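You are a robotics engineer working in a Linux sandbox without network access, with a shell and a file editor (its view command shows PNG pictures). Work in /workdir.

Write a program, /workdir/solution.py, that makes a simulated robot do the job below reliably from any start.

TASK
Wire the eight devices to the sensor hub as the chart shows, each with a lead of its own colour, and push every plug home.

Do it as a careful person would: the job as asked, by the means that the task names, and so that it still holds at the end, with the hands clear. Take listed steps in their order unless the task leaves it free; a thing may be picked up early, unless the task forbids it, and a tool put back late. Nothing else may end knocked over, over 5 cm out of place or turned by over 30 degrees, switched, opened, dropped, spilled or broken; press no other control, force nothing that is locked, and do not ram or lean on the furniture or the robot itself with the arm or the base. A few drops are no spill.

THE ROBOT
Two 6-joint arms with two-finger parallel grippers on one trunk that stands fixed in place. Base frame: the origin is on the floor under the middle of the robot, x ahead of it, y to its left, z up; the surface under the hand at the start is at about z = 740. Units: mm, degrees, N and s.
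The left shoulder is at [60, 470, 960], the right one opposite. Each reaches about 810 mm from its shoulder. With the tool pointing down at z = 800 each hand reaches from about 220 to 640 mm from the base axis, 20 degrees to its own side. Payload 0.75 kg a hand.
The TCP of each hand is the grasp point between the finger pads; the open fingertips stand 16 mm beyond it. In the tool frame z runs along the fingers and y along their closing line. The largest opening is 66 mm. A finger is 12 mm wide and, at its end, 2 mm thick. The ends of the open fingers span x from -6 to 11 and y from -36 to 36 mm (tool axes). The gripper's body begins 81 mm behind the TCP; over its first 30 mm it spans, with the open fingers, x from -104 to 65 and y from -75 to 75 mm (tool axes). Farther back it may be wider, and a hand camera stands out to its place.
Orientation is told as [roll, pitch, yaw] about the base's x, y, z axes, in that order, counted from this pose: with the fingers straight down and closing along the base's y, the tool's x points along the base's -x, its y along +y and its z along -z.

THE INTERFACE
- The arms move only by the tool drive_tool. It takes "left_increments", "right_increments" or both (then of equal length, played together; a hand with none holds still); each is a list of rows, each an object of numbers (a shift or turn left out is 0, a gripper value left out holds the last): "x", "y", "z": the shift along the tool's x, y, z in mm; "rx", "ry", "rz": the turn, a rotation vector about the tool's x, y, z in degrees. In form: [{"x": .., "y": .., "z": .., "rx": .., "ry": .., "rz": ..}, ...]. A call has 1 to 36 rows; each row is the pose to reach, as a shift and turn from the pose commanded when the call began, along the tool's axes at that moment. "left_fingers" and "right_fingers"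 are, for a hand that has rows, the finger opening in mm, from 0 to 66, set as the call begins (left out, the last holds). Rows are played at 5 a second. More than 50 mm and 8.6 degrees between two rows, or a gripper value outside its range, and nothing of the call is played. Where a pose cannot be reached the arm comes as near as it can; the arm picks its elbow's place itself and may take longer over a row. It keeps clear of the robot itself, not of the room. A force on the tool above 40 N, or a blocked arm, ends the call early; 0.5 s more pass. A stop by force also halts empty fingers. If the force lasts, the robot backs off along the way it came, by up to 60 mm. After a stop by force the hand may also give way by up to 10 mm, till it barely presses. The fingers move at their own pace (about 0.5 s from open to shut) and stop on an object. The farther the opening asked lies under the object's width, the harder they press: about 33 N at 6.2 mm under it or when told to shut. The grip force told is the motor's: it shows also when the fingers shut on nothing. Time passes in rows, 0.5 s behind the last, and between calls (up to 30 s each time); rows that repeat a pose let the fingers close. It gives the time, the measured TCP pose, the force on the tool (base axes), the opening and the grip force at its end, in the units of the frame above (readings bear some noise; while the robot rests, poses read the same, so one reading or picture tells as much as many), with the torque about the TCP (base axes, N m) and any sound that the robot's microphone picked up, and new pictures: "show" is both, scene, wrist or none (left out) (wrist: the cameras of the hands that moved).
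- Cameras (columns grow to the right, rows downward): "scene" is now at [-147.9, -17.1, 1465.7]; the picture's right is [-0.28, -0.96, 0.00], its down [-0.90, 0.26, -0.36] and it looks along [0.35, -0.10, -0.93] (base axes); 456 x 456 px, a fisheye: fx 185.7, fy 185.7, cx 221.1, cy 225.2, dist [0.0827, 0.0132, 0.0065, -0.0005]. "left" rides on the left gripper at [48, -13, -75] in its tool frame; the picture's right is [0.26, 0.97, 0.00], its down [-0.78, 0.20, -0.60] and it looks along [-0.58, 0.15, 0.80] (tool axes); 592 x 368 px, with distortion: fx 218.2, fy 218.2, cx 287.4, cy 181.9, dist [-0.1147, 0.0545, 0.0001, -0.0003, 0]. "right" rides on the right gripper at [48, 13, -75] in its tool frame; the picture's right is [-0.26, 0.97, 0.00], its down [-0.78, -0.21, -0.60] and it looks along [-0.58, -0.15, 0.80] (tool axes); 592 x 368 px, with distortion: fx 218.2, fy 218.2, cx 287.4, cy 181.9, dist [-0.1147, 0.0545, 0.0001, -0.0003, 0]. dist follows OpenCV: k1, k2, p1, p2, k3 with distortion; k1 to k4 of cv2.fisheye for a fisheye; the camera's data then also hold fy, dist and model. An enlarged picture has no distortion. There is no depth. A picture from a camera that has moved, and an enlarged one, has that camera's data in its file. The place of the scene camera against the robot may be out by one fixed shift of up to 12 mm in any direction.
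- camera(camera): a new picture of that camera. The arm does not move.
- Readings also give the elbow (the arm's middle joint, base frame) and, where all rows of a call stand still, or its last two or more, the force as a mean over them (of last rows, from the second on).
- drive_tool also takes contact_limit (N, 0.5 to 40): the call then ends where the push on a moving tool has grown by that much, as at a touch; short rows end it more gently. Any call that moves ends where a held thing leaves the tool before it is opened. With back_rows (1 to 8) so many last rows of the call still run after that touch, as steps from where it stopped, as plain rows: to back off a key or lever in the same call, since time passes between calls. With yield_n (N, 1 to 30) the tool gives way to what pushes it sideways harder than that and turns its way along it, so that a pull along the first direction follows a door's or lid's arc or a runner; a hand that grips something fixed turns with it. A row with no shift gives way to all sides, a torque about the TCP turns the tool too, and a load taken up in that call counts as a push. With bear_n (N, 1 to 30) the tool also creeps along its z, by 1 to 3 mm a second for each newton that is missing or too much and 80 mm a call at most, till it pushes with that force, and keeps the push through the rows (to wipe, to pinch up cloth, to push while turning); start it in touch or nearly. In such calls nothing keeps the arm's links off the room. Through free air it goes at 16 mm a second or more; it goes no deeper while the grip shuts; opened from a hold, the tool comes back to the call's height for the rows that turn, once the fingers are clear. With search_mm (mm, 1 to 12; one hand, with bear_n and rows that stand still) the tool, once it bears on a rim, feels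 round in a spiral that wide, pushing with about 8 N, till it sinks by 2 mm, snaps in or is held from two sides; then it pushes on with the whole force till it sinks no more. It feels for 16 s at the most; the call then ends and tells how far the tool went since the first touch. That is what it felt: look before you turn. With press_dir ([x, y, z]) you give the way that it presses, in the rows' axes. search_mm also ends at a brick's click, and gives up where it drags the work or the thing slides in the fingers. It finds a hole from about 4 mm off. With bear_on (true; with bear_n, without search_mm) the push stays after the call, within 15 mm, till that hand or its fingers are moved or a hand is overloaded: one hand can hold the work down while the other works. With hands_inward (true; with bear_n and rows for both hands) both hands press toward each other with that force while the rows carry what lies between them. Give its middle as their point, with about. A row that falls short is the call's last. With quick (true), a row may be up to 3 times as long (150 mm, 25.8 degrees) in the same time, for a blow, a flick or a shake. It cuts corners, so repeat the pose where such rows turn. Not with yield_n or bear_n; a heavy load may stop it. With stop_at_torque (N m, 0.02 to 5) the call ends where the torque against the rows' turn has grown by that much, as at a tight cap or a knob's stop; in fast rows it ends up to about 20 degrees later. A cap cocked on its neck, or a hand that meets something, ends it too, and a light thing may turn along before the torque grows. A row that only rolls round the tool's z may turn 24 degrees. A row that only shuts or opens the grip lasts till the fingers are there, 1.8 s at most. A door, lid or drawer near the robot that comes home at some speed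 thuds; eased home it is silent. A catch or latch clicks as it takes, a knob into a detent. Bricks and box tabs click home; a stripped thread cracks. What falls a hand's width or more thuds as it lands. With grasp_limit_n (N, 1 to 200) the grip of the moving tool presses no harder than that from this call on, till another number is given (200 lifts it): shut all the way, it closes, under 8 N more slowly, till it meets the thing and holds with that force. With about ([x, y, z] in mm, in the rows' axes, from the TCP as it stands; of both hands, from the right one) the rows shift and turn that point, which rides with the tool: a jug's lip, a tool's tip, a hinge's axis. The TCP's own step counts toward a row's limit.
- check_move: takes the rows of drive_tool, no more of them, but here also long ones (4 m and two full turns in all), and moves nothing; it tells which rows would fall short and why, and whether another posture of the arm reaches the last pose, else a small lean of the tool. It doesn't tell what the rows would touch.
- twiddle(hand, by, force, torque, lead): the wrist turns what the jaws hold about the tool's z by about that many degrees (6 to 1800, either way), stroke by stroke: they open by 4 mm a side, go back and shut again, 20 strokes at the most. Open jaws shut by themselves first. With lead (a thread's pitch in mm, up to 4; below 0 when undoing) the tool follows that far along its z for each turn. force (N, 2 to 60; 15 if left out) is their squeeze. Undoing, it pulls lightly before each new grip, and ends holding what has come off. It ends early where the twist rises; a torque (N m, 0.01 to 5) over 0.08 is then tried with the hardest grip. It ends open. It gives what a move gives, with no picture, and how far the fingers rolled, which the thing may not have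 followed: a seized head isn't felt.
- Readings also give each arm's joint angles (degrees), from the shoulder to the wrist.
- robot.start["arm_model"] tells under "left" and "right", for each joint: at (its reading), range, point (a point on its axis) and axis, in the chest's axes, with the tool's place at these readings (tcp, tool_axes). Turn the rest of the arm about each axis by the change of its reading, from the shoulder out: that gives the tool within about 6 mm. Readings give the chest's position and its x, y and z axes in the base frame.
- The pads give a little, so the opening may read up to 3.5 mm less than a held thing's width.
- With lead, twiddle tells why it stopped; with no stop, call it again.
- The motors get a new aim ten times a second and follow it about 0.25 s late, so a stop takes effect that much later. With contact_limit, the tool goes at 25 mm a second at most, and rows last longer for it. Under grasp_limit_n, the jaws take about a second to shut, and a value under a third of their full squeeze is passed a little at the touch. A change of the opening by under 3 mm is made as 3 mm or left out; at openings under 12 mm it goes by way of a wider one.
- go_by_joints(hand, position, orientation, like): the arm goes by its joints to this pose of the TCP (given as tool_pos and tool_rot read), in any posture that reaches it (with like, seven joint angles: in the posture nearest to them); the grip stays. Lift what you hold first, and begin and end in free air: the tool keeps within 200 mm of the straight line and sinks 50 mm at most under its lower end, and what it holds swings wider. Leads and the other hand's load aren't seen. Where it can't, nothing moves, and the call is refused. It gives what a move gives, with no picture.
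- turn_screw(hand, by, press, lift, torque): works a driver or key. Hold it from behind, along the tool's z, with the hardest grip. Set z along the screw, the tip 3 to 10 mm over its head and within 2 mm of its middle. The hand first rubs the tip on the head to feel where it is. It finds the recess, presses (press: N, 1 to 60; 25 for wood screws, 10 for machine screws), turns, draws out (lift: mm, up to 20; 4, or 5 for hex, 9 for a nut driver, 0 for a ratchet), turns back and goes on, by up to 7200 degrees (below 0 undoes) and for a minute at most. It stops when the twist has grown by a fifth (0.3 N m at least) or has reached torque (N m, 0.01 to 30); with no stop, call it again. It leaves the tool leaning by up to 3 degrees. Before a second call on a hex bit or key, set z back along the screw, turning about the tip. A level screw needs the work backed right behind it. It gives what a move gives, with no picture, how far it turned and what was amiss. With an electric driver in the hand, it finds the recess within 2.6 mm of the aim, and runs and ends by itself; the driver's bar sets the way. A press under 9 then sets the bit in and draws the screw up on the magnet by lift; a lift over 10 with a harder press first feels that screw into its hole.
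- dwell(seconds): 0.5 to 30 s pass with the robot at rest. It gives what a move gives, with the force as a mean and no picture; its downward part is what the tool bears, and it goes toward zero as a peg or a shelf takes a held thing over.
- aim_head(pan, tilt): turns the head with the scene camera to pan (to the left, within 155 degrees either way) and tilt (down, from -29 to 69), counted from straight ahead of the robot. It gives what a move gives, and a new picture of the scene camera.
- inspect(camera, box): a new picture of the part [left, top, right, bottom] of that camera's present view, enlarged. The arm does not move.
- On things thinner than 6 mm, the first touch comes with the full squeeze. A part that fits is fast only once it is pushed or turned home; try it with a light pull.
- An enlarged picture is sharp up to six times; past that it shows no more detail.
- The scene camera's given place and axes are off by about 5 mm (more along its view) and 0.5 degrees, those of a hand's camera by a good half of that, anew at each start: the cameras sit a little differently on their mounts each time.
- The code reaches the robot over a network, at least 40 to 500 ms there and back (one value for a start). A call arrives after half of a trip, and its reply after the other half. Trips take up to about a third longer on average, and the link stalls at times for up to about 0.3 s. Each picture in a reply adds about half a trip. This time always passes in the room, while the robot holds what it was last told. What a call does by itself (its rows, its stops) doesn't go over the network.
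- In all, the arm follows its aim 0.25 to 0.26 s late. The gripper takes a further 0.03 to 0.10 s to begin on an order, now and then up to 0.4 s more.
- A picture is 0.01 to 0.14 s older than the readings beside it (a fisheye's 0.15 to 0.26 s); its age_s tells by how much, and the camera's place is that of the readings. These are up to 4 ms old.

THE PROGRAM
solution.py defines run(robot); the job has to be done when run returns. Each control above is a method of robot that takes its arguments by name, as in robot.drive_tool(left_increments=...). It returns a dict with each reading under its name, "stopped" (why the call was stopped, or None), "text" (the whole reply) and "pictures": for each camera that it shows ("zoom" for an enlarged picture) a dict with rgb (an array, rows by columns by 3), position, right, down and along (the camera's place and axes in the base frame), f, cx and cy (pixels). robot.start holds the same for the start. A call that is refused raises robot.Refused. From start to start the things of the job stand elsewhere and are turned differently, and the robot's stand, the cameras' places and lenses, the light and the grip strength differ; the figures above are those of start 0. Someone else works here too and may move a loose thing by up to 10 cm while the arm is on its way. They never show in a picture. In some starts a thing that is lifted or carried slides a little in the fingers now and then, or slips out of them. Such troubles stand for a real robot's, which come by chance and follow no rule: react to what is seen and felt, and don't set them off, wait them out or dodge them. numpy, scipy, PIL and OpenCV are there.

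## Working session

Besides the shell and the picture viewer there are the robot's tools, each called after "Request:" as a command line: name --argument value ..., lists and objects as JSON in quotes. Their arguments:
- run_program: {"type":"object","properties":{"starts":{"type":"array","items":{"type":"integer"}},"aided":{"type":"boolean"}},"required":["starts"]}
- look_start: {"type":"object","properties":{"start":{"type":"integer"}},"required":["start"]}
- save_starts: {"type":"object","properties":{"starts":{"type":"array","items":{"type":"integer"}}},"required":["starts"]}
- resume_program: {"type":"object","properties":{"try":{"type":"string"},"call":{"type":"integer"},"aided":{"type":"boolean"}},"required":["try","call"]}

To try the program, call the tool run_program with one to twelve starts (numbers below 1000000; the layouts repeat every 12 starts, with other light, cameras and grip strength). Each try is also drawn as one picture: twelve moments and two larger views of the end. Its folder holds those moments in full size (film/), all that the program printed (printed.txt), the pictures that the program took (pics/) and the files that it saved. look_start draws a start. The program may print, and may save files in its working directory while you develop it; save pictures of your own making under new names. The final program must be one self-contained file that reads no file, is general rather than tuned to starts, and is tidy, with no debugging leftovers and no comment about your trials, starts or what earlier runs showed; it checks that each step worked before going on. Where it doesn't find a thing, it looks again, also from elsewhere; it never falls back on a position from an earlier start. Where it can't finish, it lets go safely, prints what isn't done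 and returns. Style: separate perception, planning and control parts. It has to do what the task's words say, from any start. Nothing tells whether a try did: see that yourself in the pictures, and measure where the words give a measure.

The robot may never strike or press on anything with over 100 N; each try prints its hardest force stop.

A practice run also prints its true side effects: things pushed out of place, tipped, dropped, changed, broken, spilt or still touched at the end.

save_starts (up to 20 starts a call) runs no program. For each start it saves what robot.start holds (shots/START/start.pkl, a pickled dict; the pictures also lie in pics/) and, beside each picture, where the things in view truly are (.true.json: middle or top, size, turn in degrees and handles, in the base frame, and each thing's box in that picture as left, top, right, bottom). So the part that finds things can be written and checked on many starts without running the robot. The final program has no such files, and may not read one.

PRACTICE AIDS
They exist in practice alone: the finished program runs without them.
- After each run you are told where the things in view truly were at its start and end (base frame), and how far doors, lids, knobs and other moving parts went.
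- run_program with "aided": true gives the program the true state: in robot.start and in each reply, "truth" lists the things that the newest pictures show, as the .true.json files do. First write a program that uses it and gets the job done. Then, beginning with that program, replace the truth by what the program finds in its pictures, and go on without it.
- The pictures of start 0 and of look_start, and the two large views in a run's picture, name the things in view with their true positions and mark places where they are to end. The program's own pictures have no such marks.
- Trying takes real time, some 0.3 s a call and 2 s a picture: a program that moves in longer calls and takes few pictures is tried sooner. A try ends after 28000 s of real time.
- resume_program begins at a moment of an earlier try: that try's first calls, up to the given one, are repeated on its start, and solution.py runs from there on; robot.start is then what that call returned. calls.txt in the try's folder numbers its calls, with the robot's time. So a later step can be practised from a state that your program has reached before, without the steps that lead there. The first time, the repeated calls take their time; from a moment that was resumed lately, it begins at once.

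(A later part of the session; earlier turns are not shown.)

```bash
cd /workdir && wc -l src/* && cat src/00_head* src/10_geometry* src/15_arm*
```

```text
   42 src/00_head.py
  179 src/10_geometry.py
  102 src/15_arm.py
  173 src/20_rack.py
  266 src/25_leads.py
  140 src/28_close.py
  143 src/30_plan.py
  335 src/40_control.py
   66 src/50_job.py
 1446 total
"""Wires the eight devices to the sensor hub as the chart shows.

Lengths are in mm, angles in degrees, poses are 4x4 matrices. Unless said otherwise,
places are in the rack frame, which the head camera finds anew in every run: its origin
lies on the table under the middle of the rack's face, x points into the rack, z up.
"""
import copy
import itertools
import math
from dataclasses import dataclass

import cv2
import numpy as np
from scipy import ndimage
from scipy.optimize import least_squares, linear_sum_assignment
from scipy.spatial import cKDTree
from scipy.spatial.transform import Rotation

# Dimensions of the equipment.
TABLE_Z = 740.0
SOCKET_Z = 42.0
DEVICE_Y = (405.0, 335.0, 265.0, 195.0, -195.0, -265.0, -335.0, -405.0)
PORT_Y = tuple(126.0 - 36.0 * k for k in range(8))
HOLE_RADIUS = 5.05
RING_RADIUS = 10.5

# A plug's outline as (place along its axis from the middle, radius); the tip is last.
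PLUG_OUTLINE = np.array([(-27.5, 3.0), (-16.6, 5.1), (-16.5, 6.0), (-15.0, 7.45), (6.3, 7.45),
                         (6.5, 7.2), (17.5, 7.2), (17.6, 4.3), (27.5, 4.3)])
PLUG_HALF = 27.5
PLUG_RADIUS = 7.45
SEAT_DEPTH = 10.0
CABLE_RADIUS = 2.2
CABLE_LENGTH = 408.0

X, Y, Z = np.eye(3)


class Trouble(Exception):
    """A step did not work out."""


# ======================================================================================
# Geometry
# ======================================================================================

def turn(vector):
    """Rotation matrix of a rotation vector in degrees."""
    return cv2.Rodrigues(np.radians(np.asarray(vector, float)))[0]


def turn_vector(matrix):
    return Rotation.from_matrix(matrix).as_rotvec(degrees=True)


def pose(position=(0, 0, 0), rotation=np.eye(3)):
    result = np.eye(4)
    result[:3, :3], result[:3, 3] = rotation, position
    return result


def small_pose(values):
    """Pose of three shifts and a rotation vector."""
    return pose(values[:3], turn(values[3:6]))


def inverse(frame):
    return pose(-frame[:3, :3].T @ frame[:3, 3], frame[:3, :3].T)


def apply(frame, points):
    return np.asarray(points, float) @ frame[:3, :3].T + frame[:3, 3]


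def shifted(frame, shift):
    return pose(frame[:3, 3] + shift, frame[:3, :3])


def difference(goal, frame):
    """Shift and rotation vector that lead from a pose to the goal."""
    return np.r_[goal[:3, 3] - frame[:3, 3], turn_vector(goal[:3, :3] @ frame[:3, :3].T)]


def unit(vectors):
    return vectors / np.maximum(np.linalg.norm(vectors, axis=-1, keepdims=True), 1e-9)


def wrap(angle):
    return (angle + 180.0) % 360.0 - 180.0


def direction(heading):
    angle = np.radians(heading)
    return np.stack([np.cos(angle), np.sin(angle), 0.0 * angle], -1)


FINGERS_DOWN = np.diag([-1.0, 1.0, -1.0])


def tool_rotation(heading=0.0, lean=0.0, roll=0.0):
    """Fingers down, leaning towards the heading and rolled about it."""
    return turn(heading * Z) @ turn(roll * X) @ turn(-lean * Y) @ FINGERS_DOWN


class Grid:
    """A raster on a plane: pixel (row, column) lies at corner + row * down + column * right."""

    def __init__(self, corner, down, right, shape):
        self.corner, self.down, self.right = (np.array(v, float) for v in (corner, down, right))
        self.shape = tuple(int(round(n)) for n in shape)

    @classmethod
    def upright(cls, y, z, half_width, half_height, step, x=0.0):
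        """On a plane parallel to the rack's face, as seen from the robot."""
        return cls((x, y + half_width, z + half_height), -step * Z, -step * Y,
                   (2 * half_height / step + 1, 2 * half_width / step + 1))

    @classmethod
    def level(cls, x, y, half_depth, half_width, step, z):
        """On a level plane, as seen from above."""
        return cls((x + half_depth, y + half_width, z), -step * X, -step * Y,
                   (2 * half_depth / step + 1, 2 * half_width / step + 1))

    def point(self, row, column):
        return self.corner + np.multiply.outer(row, self.down) + np.multiply.outer(column, self.right)

    def points(self):
        return self.point(*np.indices(self.shape))

    def pixel(self, points):
        offset = np.asarray(points) - self.corner
        return tuple(offset @ axis / (axis @ axis) for axis in (self.down, self.right))


class View:
    """A picture with the lens and the pose of its camera."""

    def __init__(self, picture):
        self.rgb = np.asarray(picture['rgb'])
        self.focal = np.array([picture['f'], picture.get('fy', picture['f'])], float)
        self.centre = np.array([picture['cx'], picture['cy']], float)
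        self.model, self.dist = picture.get('model'), picture.get('dist')
        axes = np.array([picture['right'], picture['down'], picture['along']], float).T
        self.pose = pose(picture['position'], Rotation.from_matrix(axes).as_matrix())

    @property
    def eye(self):
        return self.pose[:3, 3]

    def moved(self, frame):
        view = copy.copy(self)
        view.pose = frame @ self.pose
        return view

    def project(self, points):
        local = apply(inverse(self.pose), points)
        flat = local[..., :2] / np.maximum(local[..., 2:], 1e-3)
        square = (flat ** 2).sum(-1, keepdims=True)
        if self.model == 'fisheye':
            angle = np.arctan(np.sqrt(square))
            bent = angle * np.polyval([*self.dist[3::-1], 1.0], angle ** 2)
            flat = unit(flat) * bent
        elif self.dist is not None:
            k1, k2, p1, p2, k3 = self.dist
            square = np.minimum(square, 4.0)
            skew = np.array([p2, p1])
            flat = flat * (np.polyval([k3, k2, k1, 1.0], square) + 2 * flat @ skew[:, None]) + square * skew
        return flat * self.focal + self.centre

    def rays(self, pixels):
        """Directions of sight in an enlarged picture, which has no distortion."""
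        flat = (np.asarray(pixels, float) - self.centre) / self.focal
        return unit(np.concatenate([flat, np.ones_like(flat[..., :1])], -1) @ self.pose[:3, :3].T)

    def contains(self, pixels, margin=2):
        return ((pixels > margin) & (pixels < np.array(self.rgb.shape[1::-1]) - 1 - margin)).all(-1)

    def sample(self, points):
        """Colours at a raster of points, and which of them are in the picture."""
        pixels = self.project(points).astype(np.float32)
        return cv2.remap(self.rgb, pixels, None, cv2.INTER_CUBIC), self.contains(pixels)


def mosaic(views, grid):
    """The pictures laid onto a grid, later ones on top, and which part of it they cover."""
    points = grid.points()
    image, seen = np.zeros(grid.shape + (3,), np.uint8), np.zeros(grid.shape, bool)
    for view in views:
        colours, inside = view.sample(points)
        image[inside] = colours[inside]
        seen |= inside
    return image, seen


def peak(scores):
    """Row and column of the maximum to a fraction of a pixel, and its score (0 at the border)."""
    row, column = np.unravel_index(scores.argmax(), scores.shape)
    if not (0 < row < scores.shape[0] - 1 and 0 < column < scores.shape[1] - 1):
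        return row, column, 0.0

    def vertex(before, top, after):
        return (after - before) / (2 * (2 * top - before - after) + 1e-9)

    return (row + vertex(*scores[row - 1:row + 2, column]),
            column + vertex(*scores[row, column - 1:column + 2]), float(scores[row, column]))


def tone(image):
    """Brightness, compressed so that dark and light parts show alike contrast."""
    return np.sqrt(0.3 * image.max(-1) + 0.7 * image.min(-1) + 4.0).astype(np.float32)


def yellowness(colours):
    red, green, blue = np.moveaxis(np.asarray(colours, np.float32), -1, 0)
    return (np.minimum(red, 1.3 * green) - blue) / (red + 10.0)


def colour_name(colours):
    return 'yellow' if np.median(yellowness(colours)) > 0.4 else 'grey'


class Kinematics:
    """An arm's six joints as its readings tell them, in the base frame."""

    def __init__(self, model, chest):
        self.used = [j for j, axis in enumerate(model['axis']) if np.any(axis)]
        self.home, self.limits = (np.array(model[key], float)[self.used] for key in ('at', 'range'))
        self.points = apply(chest, np.array(model['point'])[self.used])
        self.axes = unit(np.array(model['axis'], float)[self.used]) @ chest[:3, :3].T
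        axes = Rotation.from_matrix(np.array(model['tool_axes']).T).as_matrix()
        self.tool = chest @ pose(model['tcp'], axes)

    def chain(self, joints):
        """The tool's pose, and a point and the axis of each joint."""
        frame, points, axes = np.eye(4), [], []
        for point, axis, angle in zip(self.points, self.axes, joints - self.home):
            points.append(apply(frame, point))
            axes.append(frame[:3, :3] @ axis)
            rotation = turn(axis * angle)
            frame = frame @ pose(point - rotation @ point, rotation)
        return frame @ self.tool, np.array(points), np.array(axes)

    def forward(self, joints):
        return self.chain(joints)[0]

    def jacobian(self, joints):
        """Shift and turn of the tool for a degree of each joint."""
        tool, points, axes = self.chain(joints)
        return np.c_[np.radians(np.cross(axes, tool[:3, 3] - points)), axes].T

    def solve(self, goal, joints):
        """The joint angles near the given ones that reach the goal, or None."""
        for _ in range(80):
            step = np.linalg.solve(self.jacobian(joints), difference(goal, self.forward(joints)))
            largest = np.abs(step).max()
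            joints = joints + step * min(1.0, 10.0 / max(largest, 1e-9))
            if largest < 1e-3:
                return joints
        return None

    def loads(self, joints):
        """The lever with which the weight beyond each joint turns it, as a part of the upper arm's length."""
        tool, points, axes = self.chain(joints)
        hand = apply(tool, (0, 0, -110))
        middles = np.array([hand, (points[2] + hand) / 2, (points[3] + hand) / 2, hand, hand, hand])
        return (np.cross(middles - points, -Z) * axes).sum(1) / np.linalg.norm(self.points[2] - self.points[1])


class Calibration:
    """Where a hand truly is in the rack frame for given joint readings.

    The readings are out by an offset and a sag of each joint. These, the camera's seat on
    the hand and the place of the base are fitted to what the hand's camera sees of the rack.
    """
    SPREAD = np.r_[[2.0] * 6, [1.0] * 6, [3.0] * 3, [0.3] * 3, 12, 12, 1.0, 0.1, 0.1, 1.0]

    def __init__(self, kinematics, base, mount):
        self.kinematics, self.given_base, self.given_mount = kinematics, base, mount
        self.sights = []
        self._set(np.zeros(len(self.SPREAD)))

    def _set(self, values):
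        self.values, self.offset, self.sag = values, values[:6], values[6:12]
        self.mount = self.given_mount @ small_pose(values[12:18])
        self.base = small_pose(values[18:]) @ self.given_base

    def _errors(self, joints):
        return self.offset + self.sag * self.kinematics.loads(joints)

    def tool(self, joints):
        return self.base @ self.kinematics.forward(joints + self._errors(joints))

    def joints(self, tool, near):
        """The joint readings at which the hand has this true pose, or None."""
        true = self.kinematics.solve(inverse(self.base) @ tool, near + self._errors(near))
        return None if true is None else true - self._errors(true - self._errors(true))

    def posture(self, tool):
        """For a tool pose: the distance from shoulder to wrist, the wrist's bend and its downward part."""
        _, shoulder, elbow, _, wrist, _ = self.kinematics.points
        upper, lower = np.linalg.norm(elbow - shoulder), np.linalg.norm(wrist - elbow)
        span = apply(tool @ inverse(self.kinematics.tool), wrist) - apply(self.base, shoulder)
        reach, outward = np.linalg.norm(span), unit(span)
        up = unit(Z - outward * outward[2])
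        cos = min((lower ** 2 + reach ** 2 - upper ** 2) / (2 * lower * reach), 1.0)
        sin = math.sqrt(1 - cos ** 2)
        along, below = tool[:3, 2] @ (cos * outward - sin * up), tool[:3, 2] @ (-sin * outward - cos * up)
        return reach, math.degrees(math.acos(along)), math.degrees(math.atan2(below, along))

    def place(self, view, joints):
        """The view of the hand's camera at these joint readings, in the rack frame."""
        given = self.kinematics.forward(joints) @ self.given_mount
        return view.moved(self.tool(joints) @ self.mount @ inverse(given))

    def fit(self):
        def errors(values):
            self._set(values)
            misses = [(self.place(v, q).project(p) - uv).ravel() / 0.6 for v, q, p, uv in self.sights]
            return np.concatenate(misses + [values / self.SPREAD])

        self._set(least_squares(errors, self.values, loss='soft_l1', x_scale=self.SPREAD).x)
```

```bash
cd /workdir && cat src/20_rack*
```

```text
# ======================================================================================
# Perception: the rack and the chart
# ======================================================================================

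def socket_point(y):
    return np.array([0.0, y, SOCKET_Z])


def find_hub(view):
    """Rough pose of the rack in the base frame, from the row of white rings on the hub."""
    step = 1.5
    grid = Grid.level(560, 0, 180, 420, step, TABLE_Z + SOCKET_Z)
    radii = np.hypot(*np.mgrid[-9:10, -9:10]) * step
    ring = ndimage.gaussian_filter(((radii > HOLE_RADIUS) & (radii < RING_RADIUS)).astype(np.float32), 0.7)
    rings = cv2.matchTemplate(np.pad(tone(view.sample(grid.points())[0]), 9, 'edge'), ring, cv2.TM_CCOEFF_NORMED)
    rings = ndimage.maximum_filter(rings, 3) + 0.1 * rings
    best = (0.0, None)
    for heading in np.arange(-15.0, 15.1, 1.0):
        along = direction(heading + 90)[:2] / step
        row = np.array([np.roll(rings, np.round(y * along).astype(int), (0, 1)) for y in PORT_Y])
        i, j, score = peak((row.mean(0) + row.min(0)) / 2)
        if score > best[0]:
            best = (score, pose(grid.point(i, j) - SOCKET_Z * Z, turn(heading * Z)))
    return best[1] if best[0] > 0.45 else None


def find_holes(view, reach):
    """(point, pixel) of each empty socket that shows within reach of where it is expected."""
    step, size = 0.25, 36
    radii = np.hypot(*np.mgrid[-size:size + 1, -size:size + 1]) * step
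    disc = np.clip(2 * (radii - HOLE_RADIUS) + 0.5, 0, 1).astype(np.float32)
    found = []
    for y in DEVICE_Y + PORT_Y:
        grid = Grid.upright(y, SOCKET_Z, size * step + reach, size * step + reach, step)
        image, inside = view.sample(grid.points())
        if inside.all():
            i, j, score = peak(cv2.matchTemplate(image.max(2).astype(np.float32), disc, cv2.TM_CCOEFF_NORMED))
            if score > 0.7:
                found.append((socket_point(y), view.project(grid.point(i + size, j + size))))
    return found


def fit_head(views, rough):
    """The transform that takes the head camera's views into the rack frame, fitted to the sockets."""
    start = inverse(rough)
    eye = pose(apply(start, views[0].eye))

    def frame(values):
        return eye @ small_pose(values) @ inverse(eye) @ start

    values = np.zeros(6)
    for reach in (9, 9, 4):
        holes = [(view, *hole) for view in views for hole in find_holes(view.moved(frame(values)), reach)]
        if len(holes) < 8:
            return None

        def errors(trial):
            misses = [view.moved(frame(trial)).project(point) - pixel for view, point, pixel in holes]
            return np.r_[np.ravel(misses) / 0.2, trial / (40, 40, 40, 0.4, 0.4, 3)]

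        values = least_squares(errors, values, loss='soft_l1').x
    return frame(values) if len({point[1] for _, point, _ in holes}) >= 14 else None


class Face:
    """The look of the rack's face, by which a hand camera finds its own place."""
    STEP = 0.5

    def __init__(self, views):
        self.grid = Grid.upright(0, SOCKET_Z + 20, 480, 75, self.STEP)
        self.texture = tone(mosaic(views, self.grid)[0])
        self.patches = [(y, SOCKET_Z + dz, width, height) for y in PORT_Y
                        for dz, width, height in ((0, 13, 13), (24, 12, 8), (36, 12, 8))]
        self.patches += [(y, SOCKET_Z, 9, 9) for y in DEVICE_Y]
        self.patches += [(y + dy, SOCKET_Z + dz, 10, 9) for y in DEVICE_Y for dy in (-19, 0, 19) for dz in (26, 43)]

    def _correlate(self, view, reach):
        image, inside = view.sample(self.grid.points())
        image, reach = tone(image), int(reach / self.STEP)
        for y, z, width, height in self.patches:
            point = np.array([0.0, y, z])
            i, j = (int(round(v)) for v in self.grid.pixel(point))
            a, b = int(height / self.STEP), int(width / self.STEP)
            patch = np.s_[i - a:i + a + 1, j - b:j + b + 1]
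            if inside[patch].all() and unit(point - view.eye)[0] > 0.4:
                around = image[i - a - reach:i + a + reach + 1, j - b - reach:j + b + reach + 1]
                yield point, cv2.matchTemplate(around, self.texture[patch], cv2.TM_CCOEFF_NORMED)

    def _offset(self, i, j, scores):
        middle = (len(scores) - 1) / 2
        return self.grid.point(i - middle, j - middle) - self.grid.corner

    def match(self, view):
        """Points of the face and the pixels at which the view shows them, or None."""
        votes = sum(ndimage.maximum_filter(np.maximum(scores - 0.55, 0), 9) for _, scores in self._correlate(view, 34))
        if np.isscalar(votes):
            return None
        eye = pose(view.eye)
        values = np.r_[-self._offset(*peak(ndimage.gaussian_filter(votes, 2))[:2], votes), 0, 0, 0]

        def placed(trial):
            return view.moved(eye @ small_pose(trial) @ inverse(eye))

        for reach, least in ((9, 0.7), (4, 0.8), (2, 0.85)):
            points, pixels = [], []
            for point, scores in self._correlate(placed(values), reach):
                i, j, score = peak(scores)
                if score > least:
                    points.append(point)
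                    pixels.append(placed(values).project(point + self._offset(i, j, scores)))
            if len(points) < 6:
                return None
            values = least_squares(
                lambda trial: np.r_[(placed(trial).project(points) - pixels).ravel() / 0.3, trial[:3] / 30, trial[3:] / 8],
                values, loss='soft_l1').x
        good = np.linalg.norm(placed(values).project(points) - pixels, axis=1) < 0.7
        return (np.array(points)[good], np.array(pixels)[good]) if good.sum() >= 6 else None


@dataclass
class Link:
    """One row of the chart: the places of a device's socket and of its port, and the lead's colour."""
    device: float
    port: float
    colour: str

    def __str__(self):
        return (f'the {self.colour} lead from device {DEVICE_Y.index(self.device) + 1} from the left '
                f'to port {PORT_Y.index(self.port) + 1}')


CHART_X = 95.0
CHART_CELLS = [(y, z) for y in (177.0, -130.0) for z in (286.0, 251.0, 216.0, 181.5)]
LABEL_LINES_Z = (84.0, 70.0)


def text_strip(views, grid, height=20):
    """The line of dark text on a grid, cut to its extent and scaled to a fixed height."""
    image = mosaic(views, grid)[0].max(2).astype(np.float32)
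    ink, paper = np.percentile(image, (4, 85))
    dark = image < 0.6 * ink + 0.4 * paper
    labels, _ = ndimage.label(dark)
    dark &= ~np.isin(labels, np.r_[labels[0], labels[-1]])
    rows, columns = np.nonzero(dark)
    if len(rows) < 50:
        raise Trouble('a name cannot be read')
    cut = image[rows.min():rows.max() + 1, columns.min():columns.max() + 1]
    return cv2.resize(np.clip((paper - cut) / (paper - ink), 0, 1), (height * cut.shape[1] // len(cut), height))


def read_chart(views):
    """Finds each device's label among the chart's rows, which run from port 1 to port 8."""
    def signature(strip):
        strip = ndimage.gaussian_filter(cv2.resize(strip, (220, 20)), (1.2, 2.2))
        return unit((strip - strip.mean()).ravel())

    rows = [signature(text_strip(views, Grid.upright(y, z, 90, 14, 0.5, CHART_X))) for y, z in CHART_CELLS]
    labels = []
    for y in DEVICE_Y:
        first, second = (text_strip(views, Grid.upright(y, z, 27.5, 7.5, 0.25)) for z in LABEL_LINES_Z)
        labels.append(signature(np.hstack([first, np.zeros((20, 9)), second])))
    likeness = np.array(labels) @ np.array(rows).T
    devices, ports = linear_sum_assignment(-likeness)
    if likeness[devices, ports].mean() < 0.55:
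        raise Trouble('the labels do not match the chart')
    links = []
    for device, port in zip(devices, ports):
        y, z = CHART_CELLS[port]
        chip = mosaic(views, Grid.upright(y - 130, z, 30, 9, 1.0, CHART_X))[0]
        links.append(Link(DEVICE_Y[device], PORT_Y[port], colour_name(chip)))
    return links
```

```bash
cd /workdir && cat src/25_leads*
```

```text
# ======================================================================================
# Perception: the leads on the table
# ======================================================================================

@dataclass(eq=False)
class Plug:
    """A plug's middle and the unit vector towards its tip."""
    centre: np.ndarray
    axis: np.ndarray
    score: float = 1.0
    socket: float = None

    @classmethod
    def seated(cls, y):
        return cls(socket_point(y) + (SEAT_DEPTH - PLUG_HALF) * X, X, socket=y)

    @property
    def heading(self):
        return math.degrees(math.atan2(self.axis[1], self.axis[0]))

    def at(self, along):
        return self.centre + np.multiply.outer(along, self.axis)

    def moved(self, frame):
        return Plug(apply(frame, self.centre), frame[:3, :3] @ self.axis, self.score)


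@dataclass(eq=False)
class Lead:
    colour: str
    plugs: list
    link: Link = None
    cable: np.ndarray = None
    roam: float = 8.0
    cost: float = 0.0
    failures: int = 0

    def loose(self):
        return [plug for plug in self.plugs if plug.socket is None]


def plug_radius(along):
    return np.interp(along, *PLUG_OUTLINE.T, left=CABLE_RADIUS, right=0.0)


class TableMap:
    """The table in front of the rack as seen from above."""
    STEP = 1.5
    RIDGE_ANGLES = 18
    HIDDEN_BEFORE_X = -318.0

    def __init__(self, views):
        self.grid = Grid.level(-165, 0, 195, 530, self.STEP, PLUG_RADIUS)
        fine = Grid(self.grid.point(-0.25, -0.25), self.grid.down / 2, self.grid.right / 2, 2 * np.array(self.grid.shape))
        image, seen = mosaic(views, fine)
        self.image = cv2.resize(image, self.grid.shape[::-1], interpolation=cv2.INTER_AREA)
        self.seen = seen[::2, ::2] & (self.grid.points()[..., 0] > self.HIDDEN_BEFORE_X)
        self.eye = views[0].eye
        self.light = np.log(self.image.max(2) + 12.0).astype(np.float32)
        self.light[~seen[::2, ::2]] = np.median(self.light[self.seen])
        self.yellow = yellowness(self.image)
        self.ridges = self._ridges()
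        self.plugs = self._plugs()

    def _kernel_axes(self, heading, size):
        x, y = -np.mgrid[-size:size + 1, -size:size + 1] * self.STEP
        cos, sin = direction(heading)[:2]
        return x * cos + y * sin, y * cos - x * sin

    def _ridges(self):
        """For each colour and direction, how much each place looks like a piece of cable (0 to 1)."""
        table = cv2.morphologyEx(cv2.medianBlur(self.light, 5), cv2.MORPH_OPEN, np.ones((17, 17), np.uint8))
        table = cv2.blur(table, (17, 17))
        yellow = np.clip((self.yellow - 0.2) / 0.3, 0, 1)
        layers = {'yellow': yellow, 'grey': np.clip((self.light - table - 0.08) / 0.3, 0, 1) * (1 - yellow)}
        ridges = {colour: [] for colour in layers}
        for heading in np.arange(self.RIDGE_ANGLES) * 180 / self.RIDGE_ANGLES:
            along, across = self._kernel_axes(heading, 7)
            middle, *sides = (np.exp(-(along / 5.5) ** 2 - ((across - t) / 1.2) ** 2) for t in (0, -4.5, 4.5))
            for colour, layer in layers.items():
                core, left, right = (cv2.filter2D(layer, -1, k / k.sum()) for k in (middle, *sides))
                ridges[colour].append(core - 0.45 * np.minimum(left, right) - 0.25 * np.maximum(left, right))
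        return {colour: np.clip(np.array(stack) / 0.75, 0, 1) for colour, stack in ridges.items()}

    def _plugs(self):
        """Whatever looks like a loose plug, by colour. A doubtful one is listed both ways round."""
        light = self.light - self.light.mean()
        headings, scores = np.arange(0, 360, 10), []
        for heading in headings:
            along, across = self._kernel_axes(heading, 29)
            inside = np.clip((plug_radius(along) - np.abs(across)) / self.STEP + 0.5, 0, 1) * (along < PLUG_HALF)
            weight = (np.abs(across) < 13) * (np.abs(along + 3) < 37) * np.where((along > 6.5) & (inside > 0), 0.6, 1.0)
            shape = inside - (inside * weight).sum() / weight.sum()
            spread = cv2.filter2D(light ** 2, -1, weight) - cv2.filter2D(light, -1, weight) ** 2 / weight.sum()
            norm = np.sqrt((shape ** 2 * weight).sum() * (np.maximum(spread, 0) + weight.sum() * 0.05 ** 2))
            scores.append(cv2.filter2D(light, -1, shape * weight) / norm)
        scores = np.array(scores)
        tops = (scores == ndimage.maximum_filter(scores, (7, 11, 11), mode=('wrap', 'nearest', 'nearest'))) & (scores > 0.45)
        found = {'yellow': [], 'grey': []}
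        for k, i, j in sorted(zip(*np.nonzero(tops)), key=lambda index: -scores[index]):
            before, top, after = scores[[k - 1, k, (k + 1) % len(headings)], i, j]
            heading = headings[k] + 5 * (after - before) / (2 * top - before - after + 1e-9)
            plug = Plug(self.grid.point(i, j), direction(heading), float(top))
            body = self.cells(plug.at(np.arange(-14, 5, 2.0)))
            if plug.at(np.array([-20, 20]))[:, 0].max() < -5 and self.seen[body].all():
                colour = colour_name(self.image[body])
                fan = heading + np.arange(-24, 25, 6)
                tails = plug.at(-PLUG_HALF) - np.multiply.outer([6, 12, 18, 24], direction(fan))
                plug.score -= 0.35 * self.lack_of_cable(colour, tails, fan).min(1).mean()
                found[colour].append(plug)
        return {colour: sorted((plug for plug in plugs if plug.score > 0.45), key=lambda plug: -plug.score)[:14]
                for colour, plugs in found.items()}

    def cells(self, points):
        return tuple(np.clip(np.round(v).astype(int), 0, n - 1) for v, n in zip(self.grid.pixel(points), self.grid.shape))

    def lack_of_cable(self, colour, points, headings):
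        """0 where a cable of this colour runs through the point along the heading, 1 where none does."""
        cells = self.cells(points)
        layer = np.round(np.asarray(headings) * self.RIDGE_ANGLES / 180).astype(int) % self.RIDGE_ANGLES
        return np.where(self.seen[cells], (1 - self.ridges[colour][(layer, *cells)]) ** 2, 0.2)

    def flatten(self, points):
        """Where points above the table show on the map."""
        sight = points - self.eye
        return self.eye + sight * (PLUG_RADIUS - self.eye[2]) / sight[..., 2:]


class Trail:
    """The likely courses of a cable from a plug to about its middle, found by a beam search."""
    STRIDE, WIDTH, LEEWAY = 4.0, 400, 10
    BENDS = np.array([0, -4, 4, -9, 9, -16, 16, -26, 26.0])

    def __init__(self, table, plug, colour):
        start, behind = table.flatten(plug.at(np.array([-PLUG_HALF, -PLUG_HALF - 5])))
        heading = Plug(start, behind - start).heading
        places = start + np.outer([0, -1.5, 1.5, -3, 3], direction(heading + 90))
        headings, turning, costs = np.full(5, heading), np.zeros(5), np.zeros(5)
        self.half = int((CABLE_LENGTH / 2 + (0 if plug.socket is None else 30)) / self.STRIDE)
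        self.history, ends, self.end_index = [], [], []
        for count in range(self.half + self.LEEWAY):
            parents = np.repeat(np.arange(len(places)), len(self.BENDS))
            bends = np.tile(self.BENDS, len(places))
            headings = headings[parents] + bends
            places = places[parents] + self.STRIDE * direction(headings)
            costs = (costs[parents] + table.lack_of_cable(colour, places, headings)
                     + (bends / 35) ** 2 + ((bends - turning[parents]) / 30) ** 2)
            order = np.argsort(costs)
            cells = np.round(places[:, :2] / 3) @ (1e5, 1e2) + np.round(headings % 360 / 12)
            keep = order[np.sort(np.unique(cells[order], return_index=True)[1])[:self.WIDTH]]
            places, headings, turning, costs = places[keep], headings[keep], bends[keep], costs[keep]
            self.history.append((places, parents[keep]))
            surplus = np.full(len(keep), (count + 1 - self.half) * self.STRIDE / 14)
            state = np.c_[places[:, :2] / 3, direction(headings)[:, :2] * 4, np.sqrt(costs), surplus]
            if count + 1 == self.half:
                self.middle = state
            if count + self.LEEWAY >= self.half:
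                ends.append(state)
                self.end_index += [(count, k) for k in range(len(keep))]
        self.ends = cKDTree(np.vstack(ends))

    def _course(self, count, index):
        course = []
        for places, parents in self.history[count::-1]:
            course.append(places[index])
            index = parents[index]
        return np.array(course[::-1])

    def join(self, other):
        """Cost and course of the best cable from this plug to the other's."""
        gaps, partners = other.ends.query(self.middle * (1, 1, -1, -1, 0, 0), distance_upper_bound=8.0)
        costs = gaps ** 2 + self.middle[:, 4] ** 2
        best = costs.argmin()
        if not np.isfinite(costs[best]):
            return np.inf, None
        return costs[best], np.vstack([self._course(self.half - 1, best), other._course(*other.end_index[partners[best]])[::-1]])


def overlapping(first, second):
    along = np.linspace(-14, 14, 8)
    return np.linalg.norm(first.at(along)[:, None] - second.at(along), axis=2).min() < 7


def cheapest_disjoint(choices, clash):
    """One (cost, plugs, ...) from each list such that no two plugs clash and the sum of costs is least."""
    partial = [(0.0, (), ())]
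    for options in choices:
        partial = sorted(((cost + option[0], used + option[1], chosen + (option,))
                          for cost, used, chosen in partial for option in options
                          if not any((a, b) in clash for a in used for b in option[1])),
                         key=lambda entry: entry[0])[:300]
    return partial[0][2] if partial else ()


class LeadFinder:
    """Tells which plugs on a map of the table belong to which lead of one colour."""
    WORST_CABLE, UNSEEN = 30.0, 26.0

    def __init__(self, table, colour):
        self.table, self.colour = table, colour
        self.plugs = table.plugs[colour]
        self.trails = {plug: Trail(table, plug, colour) for plug in self.plugs}
        self.clash = {(a, b) for a in self.plugs for b in self.plugs if overlapping(a, b)}
        self.cables = {}

    def _cable(self, first, second):
        if (first, second) not in self.cables:
            if first not in self.trails:
                self.trails[first] = Trail(self.table, first, self.colour)
            cost, course = self.trails[first].join(self.trails[second])
            self.cables[first, second] = (cost, course) if cost < self.WORST_CABLE else (self.WORST_CABLE, None)
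        return self.cables[first, second]

    def _pairs(self):
        return [pair for pair in itertools.combinations(self.plugs, 2) if pair not in self.clash]

    @staticmethod
    def _doubt(plug):
        return 35 * max(0.82 - plug.score, 0)

    def discover(self, count):
        """So many leads, of which nothing is known yet; the two plugs of an unused lead lie close."""
        options = []
        for pair in self._pairs():
            cost, course = self._cable(*pair)
            apart = np.linalg.norm(pair[0].centre - pair[1].centre)
            if course is not None:
                options.append((cost + sum(map(self._doubt, pair)) + min(apart, 200) / 30, pair, course))
        chosen = cheapest_disjoint([options] * count, self.clash)
        return [Lead(self.colour, list(pair), cable=course) for _, pair, course in chosen]

    def _options(self, lead):
        def moved(old, new):
            shift = np.linalg.norm(new.centre - old.centre) + 25 * np.linalg.norm(new.axis - old.axis)
            return self._doubt(new) + 5 * math.log1p(shift / lead.roam)

        options, loose = [], lead.loose()
        if len(loose) == 2:
            for pair in self._pairs():
                cost, course = self._cable(*pair)
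                for order in (pair, pair[::-1]):
                    options.append((cost + sum(map(moved, loose, order)), order, order, course))
            for plug, k in itertools.product(self.plugs, (0, 1)):
                order = (plug, None) if k == 0 else (None, plug)
                options.append((moved(loose[k], plug) + self.UNSEEN, (plug,), order, None))
        else:
            seated = next(plug for plug in lead.plugs if plug.socket is not None)
            for plug in self.plugs:
                cost, course = self._cable(seated, plug)
                options.append((cost + moved(loose[0], plug), (plug,), (plug,), course))
        options = sorted(options, key=lambda option: option[0])[:25]
        return options + [(self.UNSEEN * (len(loose) + 0.5), (), (None,) * len(loose), None)]

    def update(self, leads):
        """Gives known leads the plugs that fit the cables' courses and their last places best."""
        chosen = cheapest_disjoint([self._options(lead) for lead in leads], self.clash)
        for lead, (cost, _, found, course) in zip(leads, chosen):
            for old, new in zip(lead.loose(), found):
                old.score = 0.0 if new is None else new.score
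                if new is not None:
                    old.centre, old.axis = new.centre, new.axis
            lead.cable, lead.cost = course, cost
            if None not in found:
                lead.roam = Lead.roam
```

```bash
cd /workdir && cat src/28_close* src/30_plan*
```

```text
# ======================================================================================
# Perception: a plug or a socket at close range
# ======================================================================================

def bilinear(image, pixels):
    pixels = np.asarray(pixels, np.float32)
    values = cv2.remap(image, pixels.reshape(len(pixels), -1, 2), None, cv2.INTER_LINEAR)
    return values.reshape(pixels.shape[:-1] + image.shape[2:])


class Edges:
    """How strong an edge runs across a given direction anywhere in a picture, from 0 to 1."""

    def __init__(self, view, blur):
        image = cv2.GaussianBlur(np.log(view.rgb + np.float32(10)), (0, 0), blur)
        dv, du = (blur * slope for slope in np.gradient(image, axis=(0, 1)))
        self.tensor = np.dstack([(du * du).mean(2), 2 * (du * dv).mean(2), (dv * dv).mean(2)])

    def across(self, pixels, normals):
        """For pixels of shape (points, trials, 2) and one normal for each point."""
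        weights = np.c_[normals[:, 0] ** 2, normals.prod(1), normals[:, 1] ** 2]
        slope = np.sqrt(np.maximum((bilinear(self.tensor, pixels) * weights[:, None]).sum(-1), 0))
        return slope / (slope + 0.04)


class PlugContour:
    """The rims and flanks that a plug shows to a camera above and behind it."""
    RIMS = ((27.6, 4.5), (17.3, 7.5), (6.4, 7.3), (-16.4, 4.9), (-27.5, 3.0))
    FLANKS = ((22.5, 26.5), (8.0, 16.0), (-13.0, 5.0), (-26.5, -21.0))

    @classmethod
    def curves(cls, plug, eye):
        offset = eye - plug.centre
        offset = offset - plug.axis * (offset @ plug.axis)
        up = unit(offset)
        side = np.cross(plug.axis, up)

        def surface(along, radius, angle):
            return plug.at(along) + np.reshape(radius, (-1, 1)) * (np.outer(np.cos(angle), up) + np.outer(np.sin(angle), side))

        curves = [surface(along, radius, np.linspace(-1.15, 1.15, 16)) for along, radius in cls.RIMS]
        for ends, sign in itertools.product(cls.FLANKS, (-1, 1)):
            along = np.linspace(*ends, 8)
            radius = plug_radius(along)
            curves.append(surface(along, radius, sign * np.arccos(radius / np.linalg.norm(offset))))
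        return curves

    @classmethod
    def project(cls, plug, view):
        """Pixels along the contour and the normals there."""
        curves = [view.project(curve) for curve in cls.curves(plug, view.eye)]
        tangents = unit(np.vstack([np.gradient(curve, axis=0) for curve in curves]))
        return np.vstack(curves), tangents[:, ::-1] * (1, -1)


def nearest_edges(edges, pixels, normals, reach):
    """The offset of the best edge along each normal, and its strength."""
    offsets = np.linspace(-reach, reach, 41)
    strength = edges.across(pixels[:, None] + offsets[:, None] * normals[:, None], normals)
    tops = np.pad((strength[:, 1:-1] >= strength[:, :-2]) & (strength[:, 1:-1] > strength[:, 2:]), ((0, 0), (1, 1)))
    best = (strength * tops * np.exp(-(offsets / reach) ** 2)).argmax(1)
    index = np.arange(len(pixels))
    return offsets[best], (strength * tops)[index, best]


def fit_plug(view, guess, up, spread, reach):
    """Fits a plug's contour to an enlarged picture.

    The spread tells how far the guess may be out: along the plug, sideways and in the
    direction up (mm), then in yaw and pitch (degrees). The score is the share of the
    contour that was found.
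    """
    side = unit(np.cross(up, guess.axis))
    frame = np.array([guess.axis, side, np.cross(guess.axis, side)])
    spread = np.array(spread, float)
    scale = view.focal[0] / np.linalg.norm(guess.centre - view.eye)

    def varied(values):
        return Plug(guess.centre + values[:3] @ frame, unit(np.r_[1, np.tan(np.radians(values[3:]))] @ frame))

    def settle(values):
        for window in (1.2, 0.8, 0.5, 0.35):
            pixels, normals = PlugContour.project(varied(values), view)
            offsets, strength = nearest_edges(fine, pixels, normals, window * scale)
            targets = pixels + offsets[:, None] * normals

            def errors(trial):
                return ((PlugContour.project(varied(trial), view)[0] - targets) * normals).sum(1) / scale

            slopes = np.array([errors(values + 0.1 * d) - errors(values) for d in np.eye(5)]).T / 0.1
            misses, step = errors(values), np.zeros(5)
            for _ in range(6):
                weights = strength / (1 + ((misses + slopes @ step) / (0.3 * window)) ** 2) / 0.3 ** 2
                normal = slopes.T @ (slopes * weights[:, None]) + np.diag(spread ** -2)
                step = -np.linalg.solve(normal, slopes.T @ (weights * misses) + values / spread ** 2)
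            values = values + step
        pixels, normals = PlugContour.project(varied(values), view)
        offsets, strength = nearest_edges(fine, pixels, normals, 0.5 * scale)
        plug = varied(values)
        plug.score = float(np.mean(np.minimum(strength / 0.3, 1) * np.exp(-(offsets / (0.3 * scale)) ** 2)))
        return plug.score - 0.004 * ((values / spread) ** 2).sum(), plug

    coarse, fine = Edges(view, 0.35 * scale), Edges(view, max(0.11 * scale, 1.0))
    shifts = np.array(list(itertools.product(np.arange(-reach, reach + 0.1, 0.5), repeat=2)))
    starts = []
    for angles in itertools.product(*(np.arange(-2 * s // 3 + 1, 2 * s // 3 + 1) * 3.0 for s in spread[3:])):
        values = np.r_[0, 0, 0, angles]
        pixels, normals = PlugContour.project(varied(values), view)
        slopes = np.array([PlugContour.project(varied(values + d), view)[0] - pixels for d in np.eye(5)[:2]])
        scores = coarse.across(pixels[:, None] + np.einsum('sk,kpc->psc', shifts, slopes), normals).mean(0)
        starts.append((scores.max(), np.r_[shifts[scores.argmax()], 0, angles]))
    starts.sort(key=lambda start: -start[0])
    return max((settle(values) for _, values in starts[:3]), key=lambda result: result[0])[1]


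def find_hole(view, y, plug):
    """Sideways and upward offset of a socket's hole from where it is expected, or None.

    The held plug may hide a part of it.
    """
    step, reach = 0.15, 4.5
    size, shift = int((reach + HOLE_RADIUS) / step) + 2, int(reach / step)
    grid = Grid.upright(y, SOCKET_Z, size * step, size * step, step)
    points = grid.points()
    image = cv2.GaussianBlur(np.log(view.sample(points)[0].max(2) + np.float32(10)), (0, 0), 1.3)
    sight = unit(points - view.eye)
    hidden = np.zeros(grid.shape, bool)
    for along in np.arange(5.0, PLUG_HALF - 1, 2.0):
        hidden |= np.linalg.norm(np.cross(sight, plug.at(along) - view.eye), axis=2) < plug_radius(along)
    slopes = np.array(np.gradient(image)) * ~hidden
    votes, angles = 0.0, np.radians(np.arange(0, 360, 6))
    for outward in np.c_[np.cos(angles), np.sin(angles)]:
        slope = np.tensordot(outward, slopes, 1)
        centre = size + outward[::-1] * HOLE_RADIUS / step
        votes += cv2.getRectSubPix((np.maximum(slope, 0) / (np.abs(slope) + 0.05)).astype(np.float32),
                                   (2 * shift + 1,) * 2, tuple(centre)) / len(angles)
    i, j, score = peak(votes)
    return (grid.point(i + size - shift, j + size - shift) - socket_point(y))[1:] if score > 0.18 else None


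# ======================================================================================
# Planning
# ======================================================================================

OPENING = 24.0


def hand_points(opening):
    """Points on the two fingers and on the front corners of the gripper's body, in the tool frame."""
    fingers = [(across * (6.5 + 0.33 * t), side * (opening / 2 + out * (2 + 0.3 * t)), 16 - t)
               for t in range(0, 71, 5) for across in (-1, -0.5, 0, 0.5, 1) for side in (-1, 1) for out in (0, 1)]
    return np.array(fingers + [(-97, -21, -90), (-97, 21, -90)])


def hits_rack(points):
    x, _, z = points.T
    return bool((((x > -6) & (z < 100)) | ((x > 8) & (z < 160))).any())


def backed(tool, distance):
    """The pose so far back along the fingers."""
    return shifted(tool, -distance * tool[:3, 2])


def holding(held, tip, heading=0.0, roll=0.0):
    """The tool's pose at which a held plug, given in the tool frame, is level and has its tip at this point."""
    rotation = tool_rotation(heading, math.degrees(math.atan2(held.axis[2], -held.axis[0])), roll)
    return pose(tip - rotation @ held.at(PLUG_HALF), rotation)


@dataclass
class Grip:
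    """Which arm takes a plug, how its fingers lean, and their roll at the table and at the socket."""
    arm: object
    lean: float
    roll: float
    socket_roll: float = 0.0
    cost: float = 0.0

    def held(self):
        """Where the plug will sit in the tool frame."""
        lean = math.radians(self.lean)
        rotation = tool_rotation(0, self.lean)
        height = 16 * math.cos(lean) + 10 * math.sin(lean) + 0.24 * abs(self.roll) - PLUG_RADIUS
        return Plug(np.array([height * math.tan(lean) + 1.5, 0, -height]) @ rotation, X @ rotation)

    def on(self, plug):
        """The tool's pose for taking this plug from the table."""
        middle = np.r_[plug.centre[:2], PLUG_RADIUS]
        return holding(self.held(), middle + PLUG_HALF * direction(plug.heading), plug.heading, self.roll)


def strain(arm, tool, longest):
    """How awkward a pose is: a stretched arm is imprecise and a straight wrist is singular."""
    reach, bend, side = arm.calibration.posture(tool)
    if reach > longest or bend < 7 or bend > 105 or (side < -1 and bend < 20):
        return np.inf
    return (max(reach - longest + 50, 0) / 22) ** 2 + (max(17 - bend, 0) / 4) ** 2 + (max(-side, 0) / 3) ** 2


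def crowding(tool, leads, target):
    """How much the open fingers would touch of the rack and of other plugs."""
    points = apply(tool, hand_points(OPENING))
    if hits_rack(points):
        return np.inf
    cost, along = 0.0, np.linspace(-PLUG_HALF, PLUG_HALF - 1, 19)
    for plug in (plug for lead in leads for plug in lead.plugs if plug is not target):
        if np.linalg.norm(plug.centre - tool[:3, 3]) < 90:
            gap = (np.linalg.norm(points[:, None] - plug.at(along), axis=2) - plug_radius(along)).min()
            cost += max(2 - gap, 0) * (0.3 if plug.socket is None else np.inf if gap < -1 else 3.0)
    return cost


def grips(arms, plug, leads, leans):
    """The ways in which a loose plug can be taken."""
    for arm, lean, roll in itertools.product(arms, leans, (0, 8)):
        grip = Grip(arm, lean, -arm.sign * roll)
        tool = grip.on(plug)
        grip.cost = strain(arm, tool, 586) + (roll / 6) ** 2
        if np.isfinite(grip.cost):
            grip.cost += crowding(tool, leads, plug)
        if np.isfinite(grip.cost):
            yield grip


def best_grip(arms, plug, socket, leads):
    """The best grip with which one arm both takes the plug and seats it, or None."""
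    options = []
    for grip in grips(arms, plug, leads, (16, 19, 22, 25, 28, 32, 36)):
        for roll in (0, 8, 16, 23, 29, 35):
            tool = holding(grip.held(), socket_point(socket) + SEAT_DEPTH * X, roll=-grip.arm.sign * roll)
            cost = grip.cost + strain(grip.arm, tool, 570) + (roll / 25) ** 2 + ((grip.lean - 24) / 8) ** 2
            options.append(Grip(grip.arm, grip.lean, grip.roll, -grip.arm.sign * roll, cost))
    return min((grip for grip in options if np.isfinite(grip.cost)), key=lambda grip: grip.cost, default=None)


def assign_links(leads, links):
    """Gives each link the lead of its colour that lies in the same order from left to right."""
    for colour in {link.colour for link in links}:
        mine = sorted((lead for lead in leads if lead.colour == colour), key=lambda lead: sum(p.centre[1] for p in lead.plugs))
        for lead, link in zip(mine, sorted((link for link in links if link.colour == colour), key=lambda link: link.device)):
            lead.link = link


def open_ends(lead):
    """(plug, socket) for each end of a lead that is still to be seated."""
    taken = [plug.socket for plug in lead.plugs]
    sockets = sorted(y for y in (lead.link.device, lead.link.port) if y not in taken)
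    return list(zip(sorted(lead.loose(), key=lambda plug: plug.centre[1]), sockets))


def end_rank(plug, socket):
    return -abs(plug.centre[1] - socket)


def next_step(arms, leads):
    """The lead, plug, socket and grip to go on with, or None."""
    def rank(lead):
        return lead.failures, len(lead.loose()), abs(lead.link.device), abs(lead.link.device - lead.link.port)

    for lead in sorted((lead for lead in leads if lead.loose()), key=rank):
        for plug, socket in sorted(open_ends(lead), key=lambda end: end_rank(*end)):
            grip = plug.score and best_grip(arms, plug, socket, leads)
            if grip:
                return lead, plug, socket, grip
    return None


class HoleSearch:
    """Where a hole may lie, relative to where it seems to be, after tries that missed it."""

    def __init__(self):
        self.offsets = np.moveaxis(np.mgrid[-4:4.1:0.2, -4:4.1:0.2], 0, -1)
        self.belief = (1 + ((self.offsets / (1.3, 1.8)) ** 2).sum(-1)) ** -2

    def missed(self, offset):
        self.belief *= 1 - 0.85 * np.exp(-((self.offsets - offset) ** 2).sum(-1) ** 2)

    def best(self):
        chance = ndimage.gaussian_filter(self.belief, 3.5)
        return self.offsets[np.unravel_index(chance.argmax(), chance.shape)]
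```

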